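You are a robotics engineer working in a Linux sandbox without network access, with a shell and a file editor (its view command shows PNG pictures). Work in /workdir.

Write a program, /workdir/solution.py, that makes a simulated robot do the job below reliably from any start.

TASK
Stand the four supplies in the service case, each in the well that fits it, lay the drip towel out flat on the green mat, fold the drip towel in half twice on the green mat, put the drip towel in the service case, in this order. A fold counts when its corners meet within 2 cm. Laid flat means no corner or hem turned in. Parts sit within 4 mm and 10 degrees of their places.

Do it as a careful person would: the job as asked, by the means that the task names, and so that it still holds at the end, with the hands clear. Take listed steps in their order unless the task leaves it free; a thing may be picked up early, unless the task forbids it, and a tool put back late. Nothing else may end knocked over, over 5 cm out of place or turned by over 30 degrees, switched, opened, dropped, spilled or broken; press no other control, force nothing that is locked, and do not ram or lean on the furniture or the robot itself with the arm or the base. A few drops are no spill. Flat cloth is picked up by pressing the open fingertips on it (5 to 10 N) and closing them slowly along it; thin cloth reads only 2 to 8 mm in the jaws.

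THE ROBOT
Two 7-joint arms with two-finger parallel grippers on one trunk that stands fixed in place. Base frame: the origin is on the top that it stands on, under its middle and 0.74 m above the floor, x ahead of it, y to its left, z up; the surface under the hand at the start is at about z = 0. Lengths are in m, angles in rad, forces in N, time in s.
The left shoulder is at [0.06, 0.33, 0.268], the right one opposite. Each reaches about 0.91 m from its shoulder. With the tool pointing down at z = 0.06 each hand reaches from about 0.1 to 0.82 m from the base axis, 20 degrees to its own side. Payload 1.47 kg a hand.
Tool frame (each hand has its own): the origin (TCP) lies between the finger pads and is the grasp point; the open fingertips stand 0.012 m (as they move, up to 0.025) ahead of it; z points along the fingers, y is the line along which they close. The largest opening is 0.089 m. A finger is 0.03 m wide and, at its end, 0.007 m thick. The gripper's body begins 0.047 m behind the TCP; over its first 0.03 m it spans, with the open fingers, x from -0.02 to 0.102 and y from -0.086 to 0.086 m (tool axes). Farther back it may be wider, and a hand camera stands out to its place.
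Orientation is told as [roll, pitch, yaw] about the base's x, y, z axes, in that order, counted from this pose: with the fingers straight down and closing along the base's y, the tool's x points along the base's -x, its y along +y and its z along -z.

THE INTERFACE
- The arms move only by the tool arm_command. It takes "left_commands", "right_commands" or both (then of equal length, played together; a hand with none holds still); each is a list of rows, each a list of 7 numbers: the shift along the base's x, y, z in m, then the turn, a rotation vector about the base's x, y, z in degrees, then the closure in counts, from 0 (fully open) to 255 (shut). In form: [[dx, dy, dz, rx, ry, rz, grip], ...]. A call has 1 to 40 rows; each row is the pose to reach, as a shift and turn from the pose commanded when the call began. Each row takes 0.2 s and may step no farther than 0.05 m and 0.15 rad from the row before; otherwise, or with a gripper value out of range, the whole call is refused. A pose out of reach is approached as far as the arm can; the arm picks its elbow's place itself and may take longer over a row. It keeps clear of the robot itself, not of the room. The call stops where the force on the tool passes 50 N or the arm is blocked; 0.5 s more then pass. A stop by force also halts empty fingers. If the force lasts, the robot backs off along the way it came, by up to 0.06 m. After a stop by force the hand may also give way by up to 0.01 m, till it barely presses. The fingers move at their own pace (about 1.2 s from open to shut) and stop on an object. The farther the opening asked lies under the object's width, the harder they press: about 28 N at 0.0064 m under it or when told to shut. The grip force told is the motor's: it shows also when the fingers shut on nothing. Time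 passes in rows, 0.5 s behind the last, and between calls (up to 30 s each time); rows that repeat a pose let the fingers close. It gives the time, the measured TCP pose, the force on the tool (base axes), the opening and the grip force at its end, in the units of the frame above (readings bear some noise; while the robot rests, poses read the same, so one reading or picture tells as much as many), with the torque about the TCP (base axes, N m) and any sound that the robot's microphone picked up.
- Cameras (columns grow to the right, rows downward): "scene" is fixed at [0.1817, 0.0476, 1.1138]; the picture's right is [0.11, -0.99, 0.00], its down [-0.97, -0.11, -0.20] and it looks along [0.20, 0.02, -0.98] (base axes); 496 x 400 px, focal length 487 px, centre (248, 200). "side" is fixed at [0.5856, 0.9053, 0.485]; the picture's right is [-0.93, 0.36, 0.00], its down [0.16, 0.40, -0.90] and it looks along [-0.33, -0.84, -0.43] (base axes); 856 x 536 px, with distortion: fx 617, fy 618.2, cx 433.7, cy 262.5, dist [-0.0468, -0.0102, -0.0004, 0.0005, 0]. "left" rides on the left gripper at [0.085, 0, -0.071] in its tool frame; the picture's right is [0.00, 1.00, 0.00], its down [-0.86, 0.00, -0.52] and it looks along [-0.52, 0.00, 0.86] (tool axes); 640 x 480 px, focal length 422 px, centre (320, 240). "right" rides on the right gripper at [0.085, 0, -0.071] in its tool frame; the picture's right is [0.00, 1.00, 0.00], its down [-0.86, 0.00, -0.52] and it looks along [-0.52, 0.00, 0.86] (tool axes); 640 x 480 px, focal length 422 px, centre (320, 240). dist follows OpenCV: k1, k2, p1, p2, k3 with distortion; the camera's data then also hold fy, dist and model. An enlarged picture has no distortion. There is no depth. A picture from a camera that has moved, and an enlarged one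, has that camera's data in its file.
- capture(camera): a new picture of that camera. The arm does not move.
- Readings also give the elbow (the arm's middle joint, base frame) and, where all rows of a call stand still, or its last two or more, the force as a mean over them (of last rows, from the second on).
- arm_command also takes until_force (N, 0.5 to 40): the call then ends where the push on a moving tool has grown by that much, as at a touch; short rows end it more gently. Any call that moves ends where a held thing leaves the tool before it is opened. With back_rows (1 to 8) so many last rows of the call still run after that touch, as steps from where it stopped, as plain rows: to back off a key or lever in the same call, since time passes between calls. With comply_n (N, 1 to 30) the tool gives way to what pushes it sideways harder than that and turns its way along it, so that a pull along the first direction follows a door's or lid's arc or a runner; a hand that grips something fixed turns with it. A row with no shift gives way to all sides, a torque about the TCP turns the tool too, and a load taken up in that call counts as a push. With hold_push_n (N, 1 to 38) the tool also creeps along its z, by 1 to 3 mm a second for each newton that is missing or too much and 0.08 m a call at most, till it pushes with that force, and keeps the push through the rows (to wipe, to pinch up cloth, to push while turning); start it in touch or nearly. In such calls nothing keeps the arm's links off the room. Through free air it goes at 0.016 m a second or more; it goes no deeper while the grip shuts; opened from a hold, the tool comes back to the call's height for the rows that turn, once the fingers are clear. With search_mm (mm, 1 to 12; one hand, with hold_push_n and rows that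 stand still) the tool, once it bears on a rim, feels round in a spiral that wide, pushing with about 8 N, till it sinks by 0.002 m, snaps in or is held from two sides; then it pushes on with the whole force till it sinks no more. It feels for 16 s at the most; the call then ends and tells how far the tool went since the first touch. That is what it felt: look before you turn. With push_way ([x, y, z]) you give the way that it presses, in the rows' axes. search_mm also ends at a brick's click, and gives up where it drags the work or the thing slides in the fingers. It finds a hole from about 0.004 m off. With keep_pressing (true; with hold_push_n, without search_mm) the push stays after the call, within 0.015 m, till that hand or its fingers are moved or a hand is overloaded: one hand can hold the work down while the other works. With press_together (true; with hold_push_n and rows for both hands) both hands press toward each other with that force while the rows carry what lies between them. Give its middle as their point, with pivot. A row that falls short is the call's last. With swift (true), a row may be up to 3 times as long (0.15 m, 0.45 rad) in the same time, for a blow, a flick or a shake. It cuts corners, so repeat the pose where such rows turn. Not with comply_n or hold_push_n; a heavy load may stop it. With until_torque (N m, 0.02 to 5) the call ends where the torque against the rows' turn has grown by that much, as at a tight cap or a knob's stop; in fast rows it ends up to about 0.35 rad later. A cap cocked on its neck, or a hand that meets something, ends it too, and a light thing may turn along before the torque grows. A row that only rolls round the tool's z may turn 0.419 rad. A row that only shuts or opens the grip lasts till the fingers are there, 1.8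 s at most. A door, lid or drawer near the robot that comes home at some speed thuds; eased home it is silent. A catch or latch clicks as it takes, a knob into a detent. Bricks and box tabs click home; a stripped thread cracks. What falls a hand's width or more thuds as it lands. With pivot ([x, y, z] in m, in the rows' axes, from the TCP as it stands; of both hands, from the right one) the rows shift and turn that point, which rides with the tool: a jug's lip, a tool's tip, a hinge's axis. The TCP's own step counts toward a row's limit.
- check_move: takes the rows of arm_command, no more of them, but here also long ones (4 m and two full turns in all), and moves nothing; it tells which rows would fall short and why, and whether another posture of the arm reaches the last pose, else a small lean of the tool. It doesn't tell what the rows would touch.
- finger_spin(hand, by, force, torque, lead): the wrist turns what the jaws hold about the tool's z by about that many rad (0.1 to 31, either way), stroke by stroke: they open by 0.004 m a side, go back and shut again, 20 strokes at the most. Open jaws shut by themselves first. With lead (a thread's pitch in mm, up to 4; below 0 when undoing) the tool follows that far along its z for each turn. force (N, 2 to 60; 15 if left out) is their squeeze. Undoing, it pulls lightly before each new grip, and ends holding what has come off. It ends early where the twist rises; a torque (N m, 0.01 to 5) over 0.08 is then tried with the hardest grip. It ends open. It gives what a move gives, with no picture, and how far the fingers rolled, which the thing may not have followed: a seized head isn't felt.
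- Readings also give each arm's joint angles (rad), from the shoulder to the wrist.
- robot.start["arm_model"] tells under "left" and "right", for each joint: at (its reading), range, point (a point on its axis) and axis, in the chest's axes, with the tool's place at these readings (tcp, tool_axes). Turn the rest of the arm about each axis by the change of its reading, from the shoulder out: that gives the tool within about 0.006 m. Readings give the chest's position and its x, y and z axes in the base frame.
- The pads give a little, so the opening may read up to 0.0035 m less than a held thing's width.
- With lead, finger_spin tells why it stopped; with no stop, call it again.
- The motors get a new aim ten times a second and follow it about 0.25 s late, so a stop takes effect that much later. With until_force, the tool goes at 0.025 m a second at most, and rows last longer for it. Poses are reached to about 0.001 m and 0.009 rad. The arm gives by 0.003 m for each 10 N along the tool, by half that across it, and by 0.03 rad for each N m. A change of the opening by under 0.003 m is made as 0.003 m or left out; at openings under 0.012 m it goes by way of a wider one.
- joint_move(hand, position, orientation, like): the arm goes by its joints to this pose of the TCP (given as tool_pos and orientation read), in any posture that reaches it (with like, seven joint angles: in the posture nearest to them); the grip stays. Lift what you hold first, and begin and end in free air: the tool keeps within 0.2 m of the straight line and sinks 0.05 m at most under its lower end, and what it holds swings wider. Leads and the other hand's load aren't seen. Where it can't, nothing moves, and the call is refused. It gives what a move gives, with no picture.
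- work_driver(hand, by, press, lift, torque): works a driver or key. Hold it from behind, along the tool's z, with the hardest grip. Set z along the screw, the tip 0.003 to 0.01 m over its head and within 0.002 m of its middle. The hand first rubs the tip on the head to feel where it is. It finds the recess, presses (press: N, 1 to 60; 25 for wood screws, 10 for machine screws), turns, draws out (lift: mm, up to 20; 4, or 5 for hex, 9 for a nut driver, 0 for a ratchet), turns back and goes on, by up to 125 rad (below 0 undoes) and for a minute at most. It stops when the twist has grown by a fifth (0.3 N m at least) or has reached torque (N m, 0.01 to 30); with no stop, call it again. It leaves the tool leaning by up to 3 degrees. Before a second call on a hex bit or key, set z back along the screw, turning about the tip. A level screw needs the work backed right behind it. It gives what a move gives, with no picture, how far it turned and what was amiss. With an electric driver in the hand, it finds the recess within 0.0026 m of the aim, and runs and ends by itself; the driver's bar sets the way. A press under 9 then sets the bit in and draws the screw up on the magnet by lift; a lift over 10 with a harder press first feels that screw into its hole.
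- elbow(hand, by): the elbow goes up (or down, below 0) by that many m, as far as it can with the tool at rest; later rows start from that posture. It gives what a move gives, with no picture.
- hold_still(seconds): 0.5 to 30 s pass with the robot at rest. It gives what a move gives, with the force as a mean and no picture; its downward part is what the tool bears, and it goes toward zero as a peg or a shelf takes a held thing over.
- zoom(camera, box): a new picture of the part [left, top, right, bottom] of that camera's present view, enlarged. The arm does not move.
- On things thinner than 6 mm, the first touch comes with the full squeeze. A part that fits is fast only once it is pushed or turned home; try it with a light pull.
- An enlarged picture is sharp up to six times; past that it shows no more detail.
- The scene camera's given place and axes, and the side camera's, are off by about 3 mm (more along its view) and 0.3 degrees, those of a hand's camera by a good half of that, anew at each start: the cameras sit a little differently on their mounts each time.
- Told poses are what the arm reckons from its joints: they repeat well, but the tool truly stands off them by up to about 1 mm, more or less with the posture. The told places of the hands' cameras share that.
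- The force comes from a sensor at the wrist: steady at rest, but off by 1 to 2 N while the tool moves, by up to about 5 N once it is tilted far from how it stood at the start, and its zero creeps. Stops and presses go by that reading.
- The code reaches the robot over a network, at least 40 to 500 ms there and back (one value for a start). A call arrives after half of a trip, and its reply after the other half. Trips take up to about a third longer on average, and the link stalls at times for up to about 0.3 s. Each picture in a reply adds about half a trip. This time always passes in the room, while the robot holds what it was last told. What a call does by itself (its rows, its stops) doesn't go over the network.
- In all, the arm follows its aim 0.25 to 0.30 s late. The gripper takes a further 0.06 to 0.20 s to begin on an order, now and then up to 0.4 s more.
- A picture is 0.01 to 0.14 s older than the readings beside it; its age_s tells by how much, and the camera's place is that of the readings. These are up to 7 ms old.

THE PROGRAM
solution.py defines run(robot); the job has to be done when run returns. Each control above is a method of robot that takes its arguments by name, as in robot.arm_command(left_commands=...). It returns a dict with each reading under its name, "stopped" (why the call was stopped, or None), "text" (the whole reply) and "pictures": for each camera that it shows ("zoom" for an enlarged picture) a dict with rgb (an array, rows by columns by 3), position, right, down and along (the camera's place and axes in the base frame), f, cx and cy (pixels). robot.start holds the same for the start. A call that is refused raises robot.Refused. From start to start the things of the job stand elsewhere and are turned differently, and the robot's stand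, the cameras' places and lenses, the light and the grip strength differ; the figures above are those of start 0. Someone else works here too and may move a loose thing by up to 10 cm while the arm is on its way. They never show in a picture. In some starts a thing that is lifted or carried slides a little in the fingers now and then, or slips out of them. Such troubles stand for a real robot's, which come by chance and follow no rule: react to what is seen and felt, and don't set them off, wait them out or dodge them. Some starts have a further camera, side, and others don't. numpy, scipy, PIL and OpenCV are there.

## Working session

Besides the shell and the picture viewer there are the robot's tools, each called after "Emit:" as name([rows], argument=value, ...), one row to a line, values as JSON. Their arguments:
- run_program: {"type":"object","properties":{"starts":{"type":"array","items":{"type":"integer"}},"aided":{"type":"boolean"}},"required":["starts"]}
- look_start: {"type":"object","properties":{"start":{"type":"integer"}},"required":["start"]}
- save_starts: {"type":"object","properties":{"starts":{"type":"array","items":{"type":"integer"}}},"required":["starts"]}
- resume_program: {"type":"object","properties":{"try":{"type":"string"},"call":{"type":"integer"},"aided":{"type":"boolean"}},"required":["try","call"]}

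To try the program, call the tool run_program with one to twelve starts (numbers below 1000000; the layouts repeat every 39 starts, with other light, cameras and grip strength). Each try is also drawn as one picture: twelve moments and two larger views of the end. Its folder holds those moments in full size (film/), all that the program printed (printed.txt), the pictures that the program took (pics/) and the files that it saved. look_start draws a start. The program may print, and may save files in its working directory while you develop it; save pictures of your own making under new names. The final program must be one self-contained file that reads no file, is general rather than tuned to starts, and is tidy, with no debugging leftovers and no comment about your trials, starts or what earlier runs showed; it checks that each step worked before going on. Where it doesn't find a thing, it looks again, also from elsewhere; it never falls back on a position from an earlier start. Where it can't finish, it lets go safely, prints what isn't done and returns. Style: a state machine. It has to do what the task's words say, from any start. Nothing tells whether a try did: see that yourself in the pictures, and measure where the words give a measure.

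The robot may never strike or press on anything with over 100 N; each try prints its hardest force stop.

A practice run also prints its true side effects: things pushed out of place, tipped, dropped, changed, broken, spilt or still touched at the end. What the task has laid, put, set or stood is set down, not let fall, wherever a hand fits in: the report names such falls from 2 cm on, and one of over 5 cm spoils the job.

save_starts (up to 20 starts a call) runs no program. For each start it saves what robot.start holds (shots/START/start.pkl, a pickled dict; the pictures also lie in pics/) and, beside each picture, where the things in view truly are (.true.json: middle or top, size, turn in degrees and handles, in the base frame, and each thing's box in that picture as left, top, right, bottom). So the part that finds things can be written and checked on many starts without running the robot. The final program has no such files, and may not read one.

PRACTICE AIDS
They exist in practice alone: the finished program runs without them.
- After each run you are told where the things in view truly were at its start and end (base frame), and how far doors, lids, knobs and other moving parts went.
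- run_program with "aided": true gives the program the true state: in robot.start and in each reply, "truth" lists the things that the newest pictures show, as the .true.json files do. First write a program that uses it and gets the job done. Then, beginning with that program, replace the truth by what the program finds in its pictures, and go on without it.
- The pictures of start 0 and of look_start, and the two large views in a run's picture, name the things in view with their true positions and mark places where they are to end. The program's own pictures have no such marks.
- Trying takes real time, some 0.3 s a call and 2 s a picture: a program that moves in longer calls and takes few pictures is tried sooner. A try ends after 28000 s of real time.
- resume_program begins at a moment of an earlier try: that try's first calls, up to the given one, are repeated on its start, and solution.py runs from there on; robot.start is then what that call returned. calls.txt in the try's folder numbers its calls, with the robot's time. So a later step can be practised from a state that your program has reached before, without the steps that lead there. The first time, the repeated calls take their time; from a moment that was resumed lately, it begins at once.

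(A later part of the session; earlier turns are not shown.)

View /workdir/dev/m0.png

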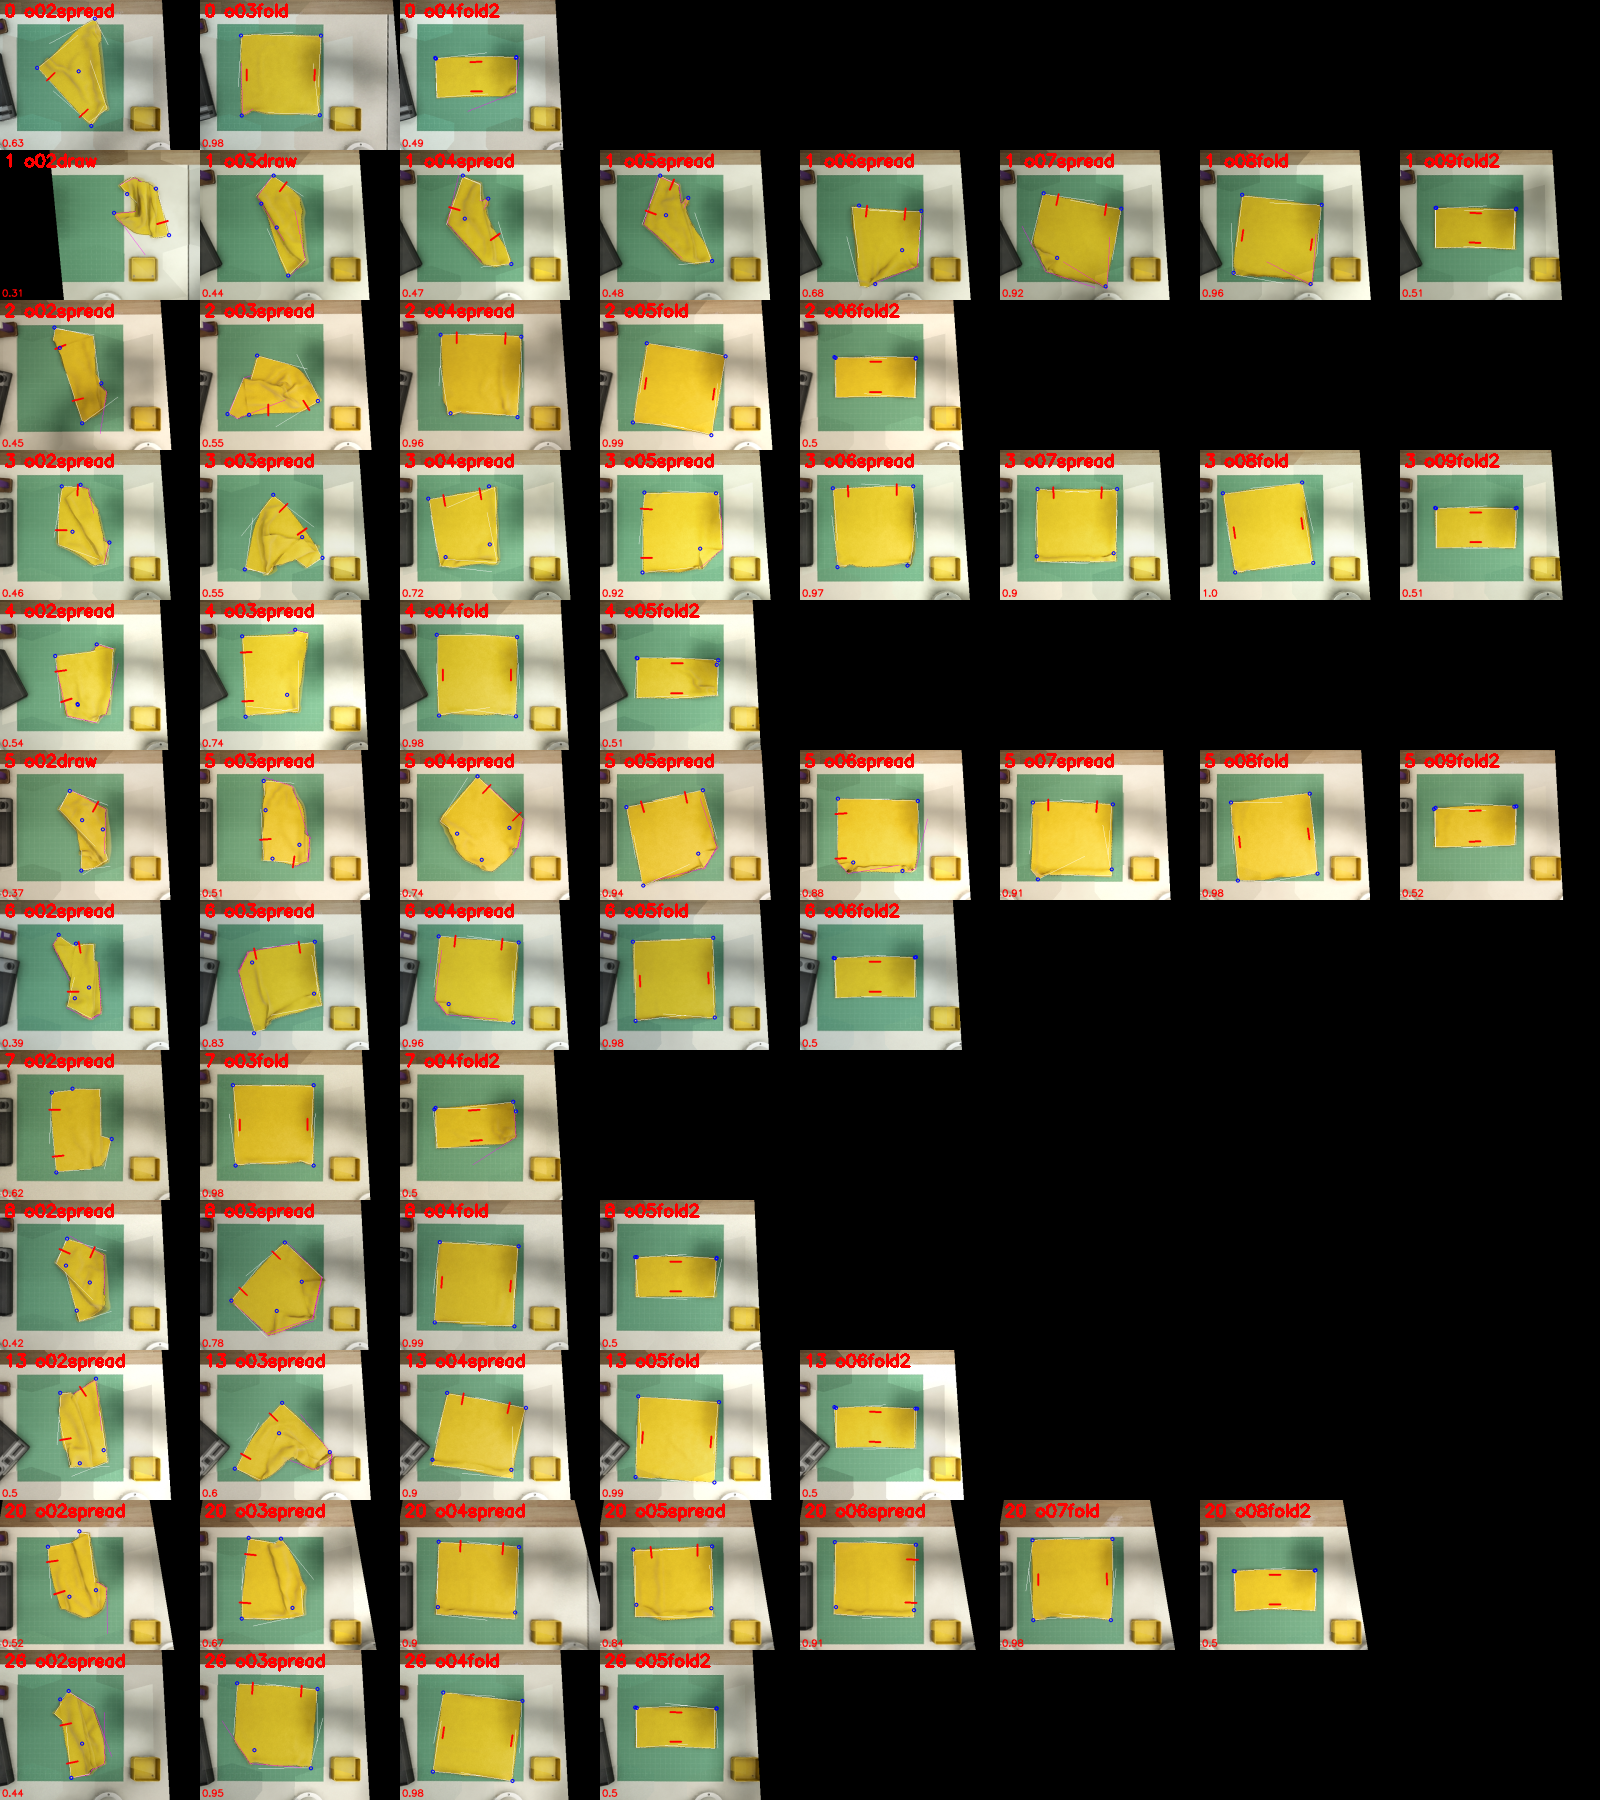

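```bash
cd /workdir; ls; wc -l src/*.py dev/*.py; cat src/a_geometry.py src/b_arm.py
```

```text
__pycache__
dev
mk.sh
pics
runs
shots
solution.py
src
start0
   103 src/a_geometry.py
   152 src/b_arm.py
   220 src/c_body.py
   318 src/d_vision.py
   406 src/e_towel.py
    17 dev/an1.py
  1302 dev/core.py
    19 dev/exp1.py
    37 dev/exp10.py
    15 dev/exp11.py
    16 dev/exp12.py
     6 dev/exp13.py
    10 dev/exp14.py
    38 dev/exp15.py
    50 dev/exp16.py
    44 dev/exp17.py
    35 dev/exp2.py
    41 dev/exp3.py
    30 dev/exp4.py
    18 dev/exp5.py
    29 dev/exp6.py
    16 dev/exp7.py
    32 dev/exp8.py
    28 dev/exp9.py
    55 dev/fake.py
   103 dev/harness.py
    14 dev/hi.py
    15 dev/kin.py
    70 dev/lib0.py
    92 dev/lib1.py
    22 dev/lib7.py
    18 dev/mont.py
    49 dev/off.py
   268 dev/old2_e_towel.py
   385 dev/old3_e_towel.py
   232 dev/old_e_towel.py
    18 dev/ov.py
    53 dev/rim.py
    26 dev/st1.py
    50 dev/st2.py
    12 dev/st3.py
    20 dev/t.py
    22 dev/t2.py
    31 dev/t3.py
    24 dev/t4.py
    31 dev/t5.py
    14 dev/t6.py
     9 dev/t7.py
    26 dev/tab.py
     3 dev/variant.py
    19 dev/xs.py
  4663 total
"""Stands four supplies in a service case, then spreads, folds and stows a drip towel."""
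import copy
import itertools
from typing import NamedTuple

import cv2
import numpy as np
from scipy import ndimage
from scipy.optimize import least_squares
from scipy.spatial.transform import Rotation

HANDS = ("left", "right")
SIDE = {"left": 1.0, "right": -1.0}
OTHER = {"left": "right", "right": "left"}
UP = np.array([0.0, 0.0, 1.0])


class Setback(Exception):
    """A step did not work; the state machine decides how to go on."""


# ---------------------------------------------------------------- geometry

def vec(*values):
    return np.array(values, float)


def at(point, z):
    return vec(point[0], point[1], z)


def norm(v):
    return float(np.linalg.norm(v))


def unit(v):
    return np.asarray(v, float) / max(norm(v), 1e-9)


def heading(v):
    return float(np.arctan2(v[1], v[0]))


def along(angle):
    return vec(np.cos(angle), np.sin(angle))


def perp(v):
    return vec(-v[1], v[0])


def wrap(angle, period=2 * np.pi):
    return (angle + period / 2) % period - period / 2


def turn(rotvec):
    return Rotation.from_rotvec(rotvec).as_matrix()


def rotvec_between(start, end):
    return Rotation.from_matrix(end @ start.T).as_rotvec()


FINGERS_DOWN = np.diag([-1.0, 1.0, -1.0])


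class Pose(NamedTuple):
    p: np.ndarray
    R: np.ndarray

    def shifted(self, shift):
        return Pose(self.p + shift, self.R)

    def raised(self, height):
        return Pose(self.p + height * UP, self.R)

    def at_height(self, z):
        return Pose(at(self.p, z), self.R)

    def toward(self, other, share):
        spin = turn(share * rotvec_between(self.R, other.R))
        return Pose(self.p + share * (other.p - self.p), spin @ self.R)


def tool(point, yaw, lean=(0.0, 0.0)):
    """Fingers down, closing across `yaw`; the wrist leans along `lean` by its length in rad."""
    tilt = turn(vec(-lean[1], lean[0], 0.0))
    return Pose(np.asarray(point, float), tilt @ turn(yaw * UP) @ FINGERS_DOWN)


def subdivide(paths, step, turn_step=0.14):
    """Cuts the hands' waypoint lists, which are equally long, into rows that run together."""
    rows = {hand: [path[0]] for hand, path in paths.items()}
    for i in range(1, len(next(iter(paths.values())))):
        legs = [(path[i - 1], path[i]) for path in paths.values()]
        count = max(max(norm(b.p - a.p) / step, norm(rotvec_between(a.R, b.R)) / turn_step)
                    for a, b in legs)
        count = max(1, int(np.ceil(count)))
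        for hand, (a, b) in zip(paths, legs):
            rows[hand] += [a.toward(b, k / count) for k in range(1, count + 1)]
    return rows


# ---------------------------------------------------------------- arm model

# Balls that cover the gripper: x, y, z in the tool frame, and radius.
HAND_BALLS = np.array([
    [0.0, 0.025, -0.005, 0.022], [0.0, -0.025, -0.005, 0.022],
    [0.0, 0.045, -0.065, 0.032], [0.0, -0.045, -0.065, 0.032],
    [0.0, 0.0, -0.11, 0.05], [0.0, 0.0, -0.17, 0.05], [0.0, 0.0, -0.23, 0.055],
    [0.085, 0.0, -0.078, 0.034], [0.055, 0.0, -0.115, 0.03], [-0.055, 0.0, -0.15, 0.03]])
LINK_RADII = vec(0.085, 0.085, 0.075, 0.07, 0.065, 0.065)
BALL_RADII = np.concatenate([HAND_BALLS[:, 3], LINK_RADII])
ELBOW_BALL = len(HAND_BALLS) + 1
BACK_LIMIT = -0.05                # the elbow stays ahead of this x, clear of the wall
ELBOW_LIMIT = 2.85                # bent farther, the wrist meets the upper arm
CAMERA_POLE = vec(0.03, 0.0)
UNFIT = 1000.0                    # cost of a posture or path that cannot be used


def penalty(margin, wanted):
    """Zero at the wanted margin, one at none, and UNFIT below none."""
    return np.clip(1 - margin / wanted, 0, None) ** 2 + UNFIT * (margin < 0)


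def gap_between(balls_a, balls_b):
    """Least distance between two arms' balls, for each leading index."""
    spans = np.linalg.norm(balls_a[..., :, None, :] - balls_b[..., None, :, :], axis=-1)
    return (spans - BALL_RADII[:, None] - BALL_RADII).min(axis=(-1, -2))


class Arm:
    """Kinematics of one arm, worked for many postures at once."""

    def __init__(self, hand, start):
        model = start["arm_model"][hand]
        origin, axes = np.array(start["chest position"]), np.array(start["chest axes"])
        self.side = SIDE[hand]
        self.zero = np.array(model["at"])
        self.low, self.high = np.array(model["range"]).T
        self.points = origin + np.array(model["point"]) @ axes
        self.axes = np.array([unit(a) for a in np.array(model["axis"]) @ axes])
        self.skews = np.array([np.cross(np.eye(3), a) for a in self.axes])
        self.tcp = origin + np.array(model["tcp"]) @ axes
        self.tool_axes = Rotation.from_matrix((np.array(model["tool_axes"]) @ axes).T).as_matrix()
        self.shoulder = self.points[0]
        self.random = np.random.default_rng(0)

    def elbow_room(self, point):
        """The lean of the wrist that eases the elbow at a point near the shoulder."""
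        offset = point[:2] - self.shoulder[:2]
        return np.clip(2.5 * (0.38 - norm(offset)), 0, 0.45) * unit(offset)

    def forward(self, q):
        """Tool places and axes, joint places and Jacobians of the postures q."""
        R, t = np.tile(np.eye(3), (len(q), 1, 1)), np.zeros((len(q), 3))
        points, axes = [], []
        for i, K in enumerate(self.skews):
            points.append(R @ self.points[i] + t)
            axes.append(R @ self.axes[i])
            angle = (q[:, i] - self.zero[i])[:, None, None]
            R = R @ (np.eye(3) + np.sin(angle) * K + (1 - np.cos(angle)) * (K @ K))
            t = points[-1] - R @ self.points[i]
        p, points, axes = R @ self.tcp + t, np.stack(points, 1), np.stack(axes, 1)
        jacobian = np.concatenate([np.cross(axes, p[:, None] - points), axes], 2)
        return p, R @ self.tool_axes, points, jacobian.transpose(0, 2, 1)

    def approach(self, q, pose, steps):
        """Moves the postures to the pose with least joint motion, as the controller does."""
        for _ in range(steps):
            p, R, _, J = self.forward(q)
            error = np.concatenate([pose.p - p, np.cross(R, pose.R, axis=-2).sum(-1) / 2], 1)
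            JT = J.transpose(0, 2, 1)
            dq = (JT @ np.linalg.solve(J @ JT + 1e-4 * np.eye(6), error[..., None]))[..., 0]
            q = q + dq / np.maximum(1, np.abs(dq).max(1, keepdims=True) / 0.6)
        p, R, _, _ = self.forward(q)
        return q, np.linalg.norm(pose.p - p, axis=1) + 0.1 * np.linalg.norm(pose.R - R, axis=(1, 2))

    def postures(self, pose, now):
        """Postures that reach the pose, some of them near the present one."""
        near = now + self.random.normal(0, 0.5, (40, 7)) * np.linspace(0, 1, 40)[:, None]
        q, miss = self.approach(np.vstack([near, self.random.uniform(self.low, self.high, (90, 7))]), pose, 25)
        q = self.low + (q - self.low) % (2 * np.pi)
        return q[(miss < 0.002) & (q < self.high).all(1)]

    def balls(self, q):
        p, R, points, _ = self.forward(q)
        shoulder, elbow, wrist = points[:, 0], points[:, 3], points[:, 5]
        links = [(shoulder + elbow) / 2] + [elbow + s * (wrist - elbow) for s in np.linspace(0, 1, 5)]
        hand = p[:, None] + HAND_BALLS[:, :3] @ R.transpose(0, 2, 1)
        return np.concatenate([hand, np.stack(links, 1)], 1)

    def strain(self, q, balls):
        """How near the postures come to joint stops, the room and the robot's own columns."""
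        elbow, links = balls[:, ELBOW_BALL], balls[:, ELBOW_BALL:]
        outer = np.r_[:len(HAND_BALLS), -2, -1]
        cost = penalty(np.minimum(q - self.low, self.high - q).min(1) - 0.04, 0.35)
        cost += penalty(ELBOW_LIMIT - q[:, 3], 0.3)
        cost += penalty(balls[..., 0].min(1) - BACK_LIMIT, 0.1)
        cost += penalty(links[..., 2].min(1) - 0.17, 0.08)
        cost += 0.3 * penalty(self.side * elbow[:, 1] - 0.05, 0.28)
        cost += 0.3 * penalty(elbow[:, 2] - 0.17, 0.3)
        pole = np.linalg.norm(balls[..., :2] - CAMERA_POLE, axis=2) - BALL_RADII
        cost += penalty(pole.min(1) - 0.05, 0.04)
        for foot in (self.shoulder, self.shoulder * vec(1, -1, 1)):
            offset = balls[:, outer] - foot
            offset[..., 2] = np.maximum(offset[..., 2], 0)
            cost += penalty((np.linalg.norm(offset, axis=2) - BALL_RADII[outer]).min(1) - 0.075, 0.06)
        housing = np.linalg.norm(balls - self.shoulder * vec(1, -1, 1.1), axis=2) - BALL_RADII
        return cost + penalty(housing.min(1) - 0.145, 0.04)

    def rehearse(self, q, rows):
        """Cost of running the rows from each posture, and the balls in every row."""
        worst, trail = np.zeros(len(q)), []
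        for pose in rows:
            moved, miss = self.approach(q, pose, 3)
            trail.append(self.balls(moved))
            jerk = penalty(0.7 - np.abs(moved - q).max(1), 0.45)
            worst = np.maximum(worst, self.strain(moved, trail[-1]) + jerk + UNFIT * (miss > 0.003))
            q = moved
        return worst, np.stack(trail, 1)

    def transit(self, starts, ends, other_balls):
        """Cost of going by the joints from each start straight to its end."""
        starts, ends = np.broadcast_arrays(starts, ends)
        shares = np.linspace(0, 1, 13)[:, None, None]
        q = (starts + shares * (ends - starts)).reshape(-1, 7)
        balls = self.balls(q)
        strain = self.strain(q, balls)
        if other_balls is not None:
            strain += penalty(gap_between(balls, other_balls), 0.04)
        strain, balls = strain.reshape(len(shares), -1), balls.reshape(len(shares), len(ends), -1, 3)
        tip = balls[:, :, :2].mean(2)
        stray = np.linalg.norm(tip - (tip[0] + shares * (tip[-1] - tip[0])), axis=2).max(0)
        lowest = (balls[..., 2] - BALL_RADII).min(2)
        floor = np.minimum(np.minimum(lowest[0], lowest[-1]) - 0.01, 0.13)
        sag = np.minimum(tip[0, :, 2], tip[-1, :, 2]) - tip[..., 2].min(0)
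        unsafe = (strain[1:-1] >= UNFIT).any(0) | (lowest < floor).any(0) | (stray > 0.18) | (sag > 0.04)
        return UNFIT * unsafe + 0.2 * strain[1:-1].max(0) + 0.05 * np.abs(ends - starts).sum(1)

    def passage(self, start, end, other_balls):
        """Cost and postures of a safe way between two postures, by a detour if need be."""
        cost = self.transit(start[None], end[None], other_balls)[0]
        if cost < UNFIT:
            return cost, [end]
        stops = start + self.random.uniform(0.2, 0.8, (1500, 1)) * (end - start)
        stops += self.random.normal(0, 1, stops.shape) * np.linspace(0.15, 0.9, len(stops))[:, None]
        balls = self.balls(stops)
        stops = stops[(self.strain(stops, balls) < 1) & (balls[..., 2].min(1) > 0.18)][:120]
        if not len(stops):
            return UNFIT, []
        costs = self.transit(start, stops, other_balls) + self.transit(stops, end, other_balls)
        return costs.min() + 0.5, [stops[np.argmin(costs)], end]
```

```bash
cd /workdir; cat src/c_body.py src/d_vision.py
```

```text
# ---------------------------------------------------------------- moving

FULL_OPENING = 0.0887
SHUT = 255
DETOUR = 1.5                      # cost of a posture that cannot be reached directly
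LOST = "left the tool"             # part of the reason given when a held thing gets away
CAMERA_MOUNT = vec(0.085, 0.0, -0.071)
CAMERA_PITCH = 0.544              # a hand camera looks this far off the tool's z


def closure(opening):
    return int(round(np.clip(SHUT * (1 - opening / FULL_OPENING), 0, SHUT)))


def camera_pose(eye, target, top):
    """Tool pose that puts the hand camera at `eye`, aimed at `target`, its top toward `top`."""
    ahead = unit(target - eye)
    right = unit(np.cross(ahead, at(top, 0.0)))
    R = np.column_stack([np.cross(right, ahead), right, ahead]) @ turn(vec(0, CAMERA_PITCH, 0))
    return Pose(eye - R @ CAMERA_MOUNT, R)


class Route(NamedTuple):
    """A rehearsed path of one hand, with the posture to begin it in."""
    cost: float
    path: list
    posture: np.ndarray
    balls: np.ndarray
    choice: int


class Plan(NamedTuple):
    """The hands' paths, and the postures by which each free hand gets to the first waypoint."""
    cost: float
    paths: dict
    entries: list

    def leg(self, first, last, hands=HANDS):
        return {hand: path[first:last] for hand, path in self.paths.items() if hand in hands}


NO_PLAN = Plan(UNFIT, {}, [])


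class Body:
    """The robot's two arms: plans postures, moves, and checks that it arrived."""

    def __init__(self, robot):
        self.robot = robot
        self.readings = robot.start
        self.arms = {hand: Arm(hand, robot.start) for hand in HANDS}
        self.grips = {hand: closure(self.opening(hand)) for hand in HANDS}
        self.mounts = {hand: np.zeros(6) for hand in HANDS}
        self.obstacles = {}

    def pose(self, hand):
        R = Rotation.from_euler("xyz", self.readings[hand + "_orientation"]).as_matrix()
        return Pose(np.array(self.readings[hand + "_tool_pos"]), R @ FINGERS_DOWN)

    def joints(self, hand):
        return np.array(self.readings[hand + "_joint angles"])

    def opening(self, hand):
        return self.readings[hand + "_width"]

    def force(self, hand):
        return np.array(self.readings[hand + "_wrist_force"])

    def balls(self, hand):
        return self.arms[hand].balls(self.joints(hand)[None])[0]

    def picture(self, hand):
        view = View(self.robot.capture(camera=hand)["pictures"][hand]).remounted(self.mounts[hand])
        view.mask_fingers(self.pose(hand), self.opening(hand))
        return view

    def crowding(self, balls):
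        """Cost of a hand's passing near the known obstacles."""
        if not self.obstacles:
            return 0.0
        things = np.vstack(list(self.obstacles.values()))
        spans = np.linalg.norm(balls[:, :len(HAND_BALLS), None] - things[:, :3], axis=-1)
        return 2 * penalty((spans - HAND_BALLS[:, 3:] - things[:, 3]).min(), 0.025)

    def routes(self, hand, rows, path, choice, stay):
        """The best few ways for one hand to run the rows."""
        arm, now = self.arms[hand], self.joints(hand)
        q = now[None] if stay else arm.postures(rows[0], now)
        q = q[arm.strain(q, arm.balls(q)) < UNFIT] if len(q) else q
        if not len(q):
            return []
        cost, balls = arm.rehearse(q, rows)
        cost += self.crowding(balls[np.argmin(cost)])
        if not stay:
            direct = arm.transit(now, q, None)
            cost += np.where(direct < UNFIT, direct, DETOUR + 0.15 * np.abs(q - now).sum(1))
        return [Route(cost[i], path, q[i], balls[i], choice) for i in np.argsort(cost)[:6]
                if cost[i] < UNFIT]

    def plan(self, choices, held=(), bias=0.0):
        """Picks one of the paths offered to each hand, each `bias` dearer than the one before."""
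        offered = {(hand, i): path for hand in choices for i, path in enumerate(choices[hand])}
        rows = subdivide(offered, 0.06, 0.2)
        found = {hand: [] for hand in choices}
        for (hand, i), path in offered.items():
            found[hand] += self.routes(hand, rows[hand, i], path, i, hand in held)
        teams = []
        for routes in itertools.product(*found.values()):
            other = routes[1].balls if len(routes) == 2 else self.balls(OTHER[next(iter(found))])
            cost = sum(route.cost + bias * route.choice for route in routes)
            teams.append((cost + 2 * penalty(gap_between(routes[0].balls, other).min(), 0.04), routes))
        tried = []
        for cost, routes in sorted(teams, key=lambda team: team[0]):
            postures = np.concatenate([route.posture for route in routes])
            if cost < UNFIT and len(tried) < 6 and all(np.abs(postures - t).max() > 0.5 for t in tried):
                tried.append(postures)
                entries = self.entries({h: r for h, r in zip(found, routes) if h not in held})
                if entries is not None:
                    return Plan(cost, {h: r.path for h, r in zip(found, routes)}, entries)
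        return NO_PLAN

    def entries(self, routes):
        """The best order and postures in which the hands get to their routes; None if there is none."""
        best_cost, best = UNFIT, None
        for order in itertools.permutations(routes):
            places, total, entries = {hand: self.balls(hand) for hand in HANDS}, 0.0, []
            for hand in order:
                cost, stops = self.arms[hand].passage(self.joints(hand), routes[hand].posture, places[OTHER[hand]])
                places[hand], total = routes[hand].balls[0], total + cost
                entries.append((hand, stops))
            if total < best_cost:
                best_cost, best = total, entries
        return best

    def enter(self, plan):
        """Brings the hands through free air to where their paths begin."""
        if plan is NO_PLAN:
            raise Setback("no posture reaches the place")
        dbg('enter', round(plan.cost, 2), [(h, len(s)) for h, s in plan.entries])
        for hand, stops in plan.entries:
            for stop in stops[:-1]:
                p, R, _, _ = self.arms[hand].forward(stop[None])
                self.swing(hand, Pose(p[0], R[0]), stop)
            self.swing(hand, plan.paths[hand][0], stops[-1])

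    def swing(self, hand, pose, posture):
        """Goes by the joints; where the robot finds no way, to a place nearby and straight on from there."""
        away = unit(at(pose.p - self.pose(OTHER[hand]).p, 0))
        for near in (pose, pose.shifted(0.07 * away + 0.05 * UP)):
            orientation = Rotation.from_matrix(near.R @ FINGERS_DOWN).as_euler("xyz")
            try:
                self.readings = self.robot.joint_move(
                    hand=hand, position=near.p.tolist(), orientation=orientation.tolist(), like=posture.tolist())
            except self.robot.Refused:
                continue
            return self.expect({hand: pose}) if near is pose else self.run({hand: [pose]})
        raise Setback(f"the {hand} arm cannot go there")

    def go_to(self, hand, poses):
        """Goes through free air to the first of the poses that is handy."""
        choices = {hand: [[pose] for pose in poses]}
        try:
            self.enter(self.plan(choices, bias=0.3))
        except Setback:
            self.unfold(hand)
            self.enter(self.plan(choices, bias=0.3))

    def unfold(self, hand):
        """Goes straight up and out to where the arm has room to change its posture."""
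        pose, shoulder = self.pose(hand), self.arms[hand].shoulder
        ahead = shoulder[:2] + 0.42 * unit(unit(pose.p[:2] - shoulder[:2]) + vec(1, 0))
        self.move({hand: [pose.at_height(max(pose.p[2], 0.2)), Pose(at(ahead, 0.27), pose.R)]})

    def command(self, rows, closures=None, **options):
        """Sends each hand's poses after the first, with the closures if given; tells why it stopped."""
        commands = {}
        for hand, (origin, *poses) in rows.items():
            grips = closures or [self.grips[hand]] * len(poses)
            commands[hand + "_commands"] = [
                (pose.p - origin.p).tolist() + np.degrees(rotvec_between(origin.R, pose.R)).tolist() + [grip]
                for pose, grip in zip(poses, grips)]
            self.grips[hand] = grips[-1]
        self.readings = self.robot.arm_command(**commands, **options)
        return self.readings["stopped"]

    def move(self, paths, step=0.045, **options):
        """Runs the hands together through their waypoints; tells why it stopped, if it did."""
        rows = subdivide({hand: [self.pose(hand)] + paths[hand] for hand in paths}, step)
        for first in range(0, len(next(iter(rows.values()))) - 1, 40):
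            stopped = self.command({hand: rows[hand][first:first + 41] for hand in rows}, **options)
            if stopped:
                return stopped
        return None

    def haul(self, paths, step=0.045):
        """Like run, but goes on if a hand loses the cloth, so that the other still lays it down."""
        rows = subdivide({hand: [self.pose(hand)] + paths[hand] for hand in paths}, step)
        for _ in range(3):
            stopped = self.move({hand: rows[hand][1:] for hand in rows}, step + 0.004)
            if LOST not in (stopped or ""):
                break
            done = np.argmin(sum(np.array([norm(row.p - self.pose(hand).p) for row in rows[hand][:-1]])
                                 for hand in rows))
            rows = {hand: rows[hand][done:] for hand in rows}
        self.expect({hand: path[-1] for hand, path in paths.items()})

    def expect(self, poses, tolerance=0.012):
        for hand, pose in poses.items():
            if norm(self.pose(hand).p - pose.p) > tolerance:
                raise Setback(f"the {hand} hand did not arrive")

    def run(self, paths, step=0.045):
        """Like move, but the hands have to arrive."""
        self.move(paths, step)
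        self.expect({hand: path[-1] for hand, path in paths.items()})

    def grip(self, hands, *closures, **options):
        """Works the fingers through the closures, a row each, while the hands stand still."""
        return self.command({hand: [self.pose(hand)] * (len(closures) + 1) for hand in hands}, closures, **options)

# ---------------------------------------------------------------- seeing

MAP_CELL = 0.0015
MAP_CORNER = vec(0.0, -0.8)
MAP_SHAPE = (540, 1000)


class View:
    """One picture with its camera."""

    def __init__(self, picture):
        self.rgb = np.ascontiguousarray(picture["rgb"])
        self.clear = np.ones(self.rgb.shape[:2], np.float32)
        self.eye = np.array(picture["position"], float)
        self.axes = np.array([picture[name] for name in ("right", "down", "along")], float)
        self.focal = float(picture["f"])
        self.centre = vec(picture["cx"], picture["cy"]) - 0.5

    def remounted(self, mount):
        """The same picture with the camera shifted and turned in its own axes."""
        view = copy.copy(self)
        view.eye, view.axes = self.eye + mount[:3] @ self.axes, turn(mount[3:]) @ self.axes
        return view

    def project(self, points):
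        local = (np.asarray(points) - self.eye) @ self.axes.T
        return self.centre + self.focal * local[..., :2] / np.maximum(local[..., 2:], 1e-3)

    def on_plane(self, pixels, z):
        flat = (np.asarray(pixels, float) - self.centre) / self.focal
        rays = flat @ self.axes[:2] + self.axes[2]
        return (self.eye + rays * (z - self.eye[2]) / rays[..., 2:])[..., :2]

    def sample(self, image, points):
        pixels = self.project(points).astype(np.float32)
        return cv2.remap(image, pixels[..., 0], pixels[..., 1], cv2.INTER_LINEAR)

    def sees(self, points):
        return self.sample(self.clear, points) > 0.99

    def mask_fingers(self, pose, opening):
        for side in (-1, 1):
            block = [(x, side * (opening / 2 + y), z) for x in (-0.02, 0.018)
                     for y, z in ((-0.003, 0.024), (0.012, 0.024), (-0.003, -0.05), (0.04, -0.05))]
            pixels = self.project(pose.p + np.array(block) @ pose.R.T)
            cv2.fillConvexPoly(self.clear, cv2.convexHull(pixels.astype(np.int32)), 0)


def blur(image, sigma):
    return cv2.GaussianBlur(image, (0, 0), sigma)


def hue_mask(rgb, hues, saturation, value):
    hsv = cv2.cvtColor(blur(rgb, 0.8), cv2.COLOR_RGB2HSV)
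    return cv2.inRange(hsv, (hues[0], saturation, value), (hues[1], 255, 255)).astype(np.float32) / 255


def yellow(rgb):
    return hue_mask(rgb, (17, 36), 95, 50)


def green(rgb):
    return hue_mask(rgb, (50, 100), 45, 35)


def map_points(z):
    i, j = np.indices(MAP_SHAPE)
    return np.dstack([MAP_CORNER[0] + i * MAP_CELL, MAP_CORNER[1] + j * MAP_CELL, np.full(MAP_SHAPE, z)])


def from_map(contour):
    return MAP_CORNER + contour.reshape(-1, 2)[:, ::-1] * MAP_CELL


def disc(radius):
    size = 2 * int(round(radius / MAP_CELL)) + 1
    return cv2.getStructuringElement(cv2.MORPH_ELLIPSE, (size, size))


def largest_blob(mask):
    count, labels, stats, _ = cv2.connectedComponentsWithStats(mask.astype(np.uint8))
    if count < 2:
        return np.zeros(mask.shape, np.uint8)
    return (labels == 1 + np.argmax(stats[1:, cv2.CC_STAT_AREA])).astype(np.uint8)


def colour_map(views, colour, z):
    """Cells that every view which sees them shows in the colour, and the cells seen."""
    points = map_points(z)
    seen, other = np.zeros(MAP_SHAPE, bool), np.zeros(MAP_SHAPE, bool)
    for view in views:
        visible = view.sees(points)
        seen |= visible
        other |= visible & (view.sample(colour(view.rgb), points) < 0.5)
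    return seen & ~other, seen


class Square(NamedTuple):
    """A rectangle on the table: `angle` is that of its first side."""
    centre: np.ndarray
    angle: float
    size: np.ndarray

    @classmethod
    def around(cls, points):
        centre, size, degrees = cv2.minAreaRect(np.float32(points * 1000))
        angle = wrap(np.radians(degrees), np.pi / 2)
        if abs(wrap(angle - np.radians(degrees), np.pi)) > 1:
            size = size[::-1]
        return cls(np.array(centre) / 1000, angle, np.array(size) / 1000)

    def place(self, ahead, left):
        return self.centre + ahead * along(self.angle) + left * perp(along(self.angle))

    def local(self, points):
        return (points - self.centre) @ np.array([along(self.angle), perp(along(self.angle))]).T

    def corners(self):
        a, b = self.size / 2
        return np.array([self.place(*c) for c in ((a, b), (-a, b), (-a, -b), (a, -b))])

    def beyond(self, points):
        """How far the points lie outside; below zero inside."""
        return (np.abs(self.local(points)) - self.size / 2).max(-1)

    def wall_balls(self, height):
        """Balls that stand for walls of this height round the rectangle."""
        inner = Square(self.centre, self.angle, self.size - 0.02).corners()
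        spots = [a + s * (b - a) for a, b in zip(inner, np.roll(inner, 1, 0))
                 for s in np.linspace(0, 1, int(norm(b - a) / 0.02), endpoint=False)]
        return np.array([[*spot, height - 0.015, 0.015] for spot in spots])


def find_box(patch, size):
    """The rectangle of this size that the patch fills best and overflows least, with its score."""
    shrink, best = 2, (-1.0, None)
    small = cv2.resize(patch.astype(np.float32), None, fx=1 / shrink, fy=1 / shrink,
                       interpolation=cv2.INTER_AREA)
    offsets = np.moveaxis(np.mgrid[-36:37, -36:37], 0, -1) * shrink * MAP_CELL
    for angle in np.radians(np.arange(-90, 90, 10)):
        beyond = (np.abs(Square(vec(0, 0), angle, size).local(offsets)) - size / 2).max(-1)
        inside, ring = beyond < -0.002, (beyond > 0.005) & (beyond < 0.02)
        scores = cv2.filter2D(small, -1, np.float32(inside / inside.sum() - ring / ring.sum()),
                              borderType=cv2.BORDER_CONSTANT)
        cell = np.unravel_index(np.argmax(scores), scores.shape)
        if scores[cell] > best[0]:
            best = scores[cell], Square(MAP_CORNER + (shrink * np.array(cell) + 0.5) * MAP_CELL, angle, size)
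    return best


def find_mat(views):
    patch = cv2.morphologyEx(np.uint8(colour_map(views, green, 0.0)[0]), cv2.MORPH_CLOSE, disc(0.004))
    patch = largest_blob(cv2.morphologyEx(patch, cv2.MORPH_OPEN, disc(0.006)))
    if patch.sum() * MAP_CELL ** 2 < 0.03:
        raise Setback("the mat is not in view")
    return Square.around(from_map(cv2.findNonZero(patch)))


def mat_edge_pixels(view, mat):
    """Pixels at which the green of the mat gives way to the bare table."""
    corners, steps, pixels = mat.corners(), np.linspace(-0.012, 0.012, 49), []
    for a, b in zip(corners, np.roll(corners, 1, 0)):
        stations = a + np.linspace(0.05, 0.95, 40)[:, None] * (b - a)
        outward = unit((a + b) / 2 - mat.centre)
        points = np.dstack([stations[:, None] + steps[:, None] * outward, np.zeros((40, 49))])
        red = view.sample(np.float32(view.rgb[..., 0]), points)
        inside, outside = np.median(red[:, :10], axis=1), np.median(red[:, -10:], axis=1)
        good = view.sees(points).all(1) & (outside > inside + 25)
        good &= view.sample(green(view.rgb), points[:, :10]).mean(1) > 0.7
        good &= view.sample(1 - hue_mask(view.rgb, (0, 180), 70, 0), points[:, -10:]).min(1) > 0.9
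        for line, profile, low, high in zip(points[good], red[good], inside[good], outside[good]):
            k = np.argmax(profile > (low + high) / 2)
            share = ((low + high) / 2 - profile[k - 1]) / (profile[k] - profile[k - 1] + 1e-6)
            pixels.append(view.project(line[k - 1] + share * (line[k] - line[k - 1])))
    return np.reshape(pixels, (-1, 2))


def calibrate(looks, mat):
    """The hand cameras' mounting errors and the mat, from each hand's looks at its edges."""
    edges = [(k, view, mat_edge_pixels(view, mat)) for k, hand in enumerate(HANDS) for view in looks[hand]]

    def misfit(x):
        square, mounts = Square(x[:2], x[2], x[3:5]), x[5:].reshape(2, 6)
        gaps = [square.beyond(view.remounted(mounts[k]).on_plane(pixels, 0.0)) / 0.002 for k, view, pixels in edges]
        return np.concatenate(gaps + [x[5:] / 0.003])

    x = least_squares(misfit, np.r_[mat.centre, mat.angle, mat.size, np.zeros(12)], loss="soft_l1", x_scale=0.001).x
    dbg('calib', x, [len(e[2]) for e in edges], np.std(misfit(x)[:-12]) * 2)
    return dict(zip(HANDS, x[5:].reshape(2, 6))), Square(x[:2], x[2], x[3:5])


class Relief:
    """Heights of the towel, from matching the grain of its weave in two views."""
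    CELL = 0.001
    LEVELS = np.r_[-0.002:0.016:0.001, 0.016:0.06:0.0015]
    UNKNOWN = 0.02

    def __init__(self, views, mat, rim):
        both = np.vstack([mat.corners(), rim])
        self.origin = both.min(0) - 0.03
        x, y = np.float32(np.mgrid[[slice(a, b, self.CELL) for a, b in zip(self.origin, both.max(0) + 0.03)]])
        ground = np.dstack([x, y, 0 * x])
        grains = [self.grain(view, ground, yellow) for view in views]
        shift = self.register(*(blur(self.grain(view, ground, green), 1) for view in views))
        grains[1] = cv2.warpAffine(grains[1], shift, x.shape[::-1], flags=cv2.INTER_LINEAR | cv2.WARP_INVERSE_MAP)
        (top, left), (bottom, right) = np.int32((np.array([rim.min(0) - 0.02, rim.max(0) + 0.02]) - self.origin) / self.CELL)
        x, y = x[top:bottom, left:right], y[top:bottom, left:right]
        scores = np.array([self.match(*(self.lifted(view, grain, x, y, z) for view, grain in zip(views, grains)))
                           for z in self.LEVELS])
        levels = self.LEVELS[:, None, None]
        weights = np.exp(25 * (scores - scores.max(0))) * (np.abs(levels - self.LEVELS[scores.argmax(0)]) < 0.0031)
        self.heights = np.where(scores.max(0) > 0.27, (weights * levels).sum(0) / weights.sum(0), self.UNKNOWN)
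        self.corner = vec(x[1, 1], y[1, 1])

    @staticmethod
    def grain(view, ground, colour):
        """The fine pattern of what has this colour, as if it lay on the table."""
        mask = cv2.erode(np.float32((view.sample(colour(view.rgb), ground) > 0.5) & view.sees(ground)), np.ones((5, 5)))
        light = np.log(view.sample(np.float32(view.rgb), ground)[..., :2].sum(2) + 10) * mask
        fine, coarse = (blur(light, sigma) / (blur(mask, sigma) + 1e-4) for sigma in (0.9, 3.5))
        detail = (fine - coarse) * mask
        return np.tanh(detail / (2.25 * np.median(np.abs(detail[mask > 0])) + 1e-6)) if mask.any() else detail

    @staticmethod
    def register(first, second):
        """The small affine shift that lays two pictures of the mat's grid on each other."""
        scores = cv2.matchTemplate(second, first[8:-8, 8:-8], cv2.TM_CCORR)
        row, column = np.array(np.unravel_index(scores.argmax(), scores.shape)) - 8
        shift = np.float32([[1, 0, column], [0, 1, row]])
        try:
            return cv2.findTransformECC(first, second, shift.copy(), cv2.MOTION_AFFINE, (3, 20, 1e-3), None, 3)[1]
        except cv2.error:
            return shift

    def lifted(self, view, grain, x, y, z):
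        spread = z / (view.eye[2] - z)
        rows, columns = ((c + (c - eye) * spread - origin) / self.CELL for c, eye, origin in zip((x, y), view.eye, self.origin))
        return cv2.remap(grain, np.float32(columns), np.float32(rows), cv2.INTER_LINEAR)

    @staticmethod
    def match(a, b):
        ab, aa, bb = (blur(cv2.resize(product, None, fx=1 / 3, fy=1 / 3, interpolation=cv2.INTER_AREA), 2)
                      for product in (a * b, a * a, b * b))
        return ab / (np.sqrt(aa * bb) + 0.03)

    def __call__(self, points):
        cells = np.moveaxis((points - self.corner) / (3 * self.CELL), -1, 0)
        return ndimage.map_coordinates(self.heights, cells, order=1, cval=self.UNKNOWN)


class Corner(NamedTuple):
    """A point of an outline, with the straight hems that leave it forward and backward."""
    index: int
    point: np.ndarray
    angle: float
    ways: tuple
    lengths: tuple

    def inward(self):
        return unit(self.ways[0] + self.ways[1])

    def skew(self):
        return abs(self.angle - np.pi / 2)


class Outline:
    """The towel's rim seen from above, anticlockwise, with a point every SPACING."""
    SPACING = 0.002

    def __init__(self, blob):
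        contours = cv2.findContours(blob, cv2.RETR_EXTERNAL, cv2.CHAIN_APPROX_NONE)[0]
        rim = ndimage.gaussian_filter1d(from_map(max(contours, key=len)), 1.2, axis=0, mode="wrap")
        if cv2.contourArea(np.float32(rim), oriented=True) < 0:
            rim = rim[::-1]
        rim = np.vstack([rim, rim[:1]])
        run = np.r_[0, np.cumsum(np.linalg.norm(np.diff(rim, axis=0), axis=1))]
        steps = np.arange(0, run[-1], self.SPACING)
        self.points = np.column_stack([np.interp(steps, run, rim[:, k]) for k in (0, 1)])
        self.area = float(cv2.contourArea(np.float32(self.points)))
        self.centre = MAP_CORNER + np.array(ndimage.center_of_mass(blob)) * MAP_CELL
        self.box = Square.around(self.points)
        self.corners = self.find_corners()

    def stretch(self, index, sense, start, end):
        """The points from `start` to `end` along the rim from a point, forward or backward."""
        steps = np.arange(round(start / self.SPACING), round(end / self.SPACING) + 1)
        return self.points[(index + sense * steps) % len(self.points)]

    def hem(self, index, sense, bends):
        """Direction of the rim as it leaves a point, and how far it runs on without a bend."""
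        near = self.stretch(index, sense, 0.008, 0.04)
        way = np.linalg.svd(near - near.mean(0))[2][0]
        ahead = bends[(index + sense * np.arange(12, 170)) % len(bends)]
        sharp = np.flatnonzero(np.abs(ahead) > np.radians(28))
        length = self.SPACING * (12 + (sharp[0] if len(sharp) else len(ahead))) + 0.008
        return way * np.sign(way @ (near[-1] - near[0])), length

    def bends(self, span):
        steps = round(span / self.SPACING)
        before = self.points - np.roll(self.points, steps, 0)
        after = np.roll(self.points, -steps, 0) - self.points
        return wrap(np.arctan2(after[:, 1], after[:, 0]) - np.arctan2(before[:, 1], before[:, 0]))

    def find_corners(self):
        wide, tight = self.bends(0.026), self.bends(0.016)
        peaks = (wide == ndimage.maximum_filter1d(wide, 19, mode="wrap")) & (wide > np.radians(45))
        corners = []
        for index in np.flatnonzero(peaks):
            ways, lengths = zip(*(self.hem(index, sense, tight) for sense in (1, -1)))
            angle = np.arccos(np.clip(ways[0] @ ways[1], -1, 1))
            corners.append(Corner(index, self.points[index], angle, ways, lengths))
        return corners

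    def between(self, first, second):
        """The rim from one corner forward to the other."""
        return self.stretch(first.index, 1, 0, (second.index - first.index) % len(self.points) * self.SPACING)
```

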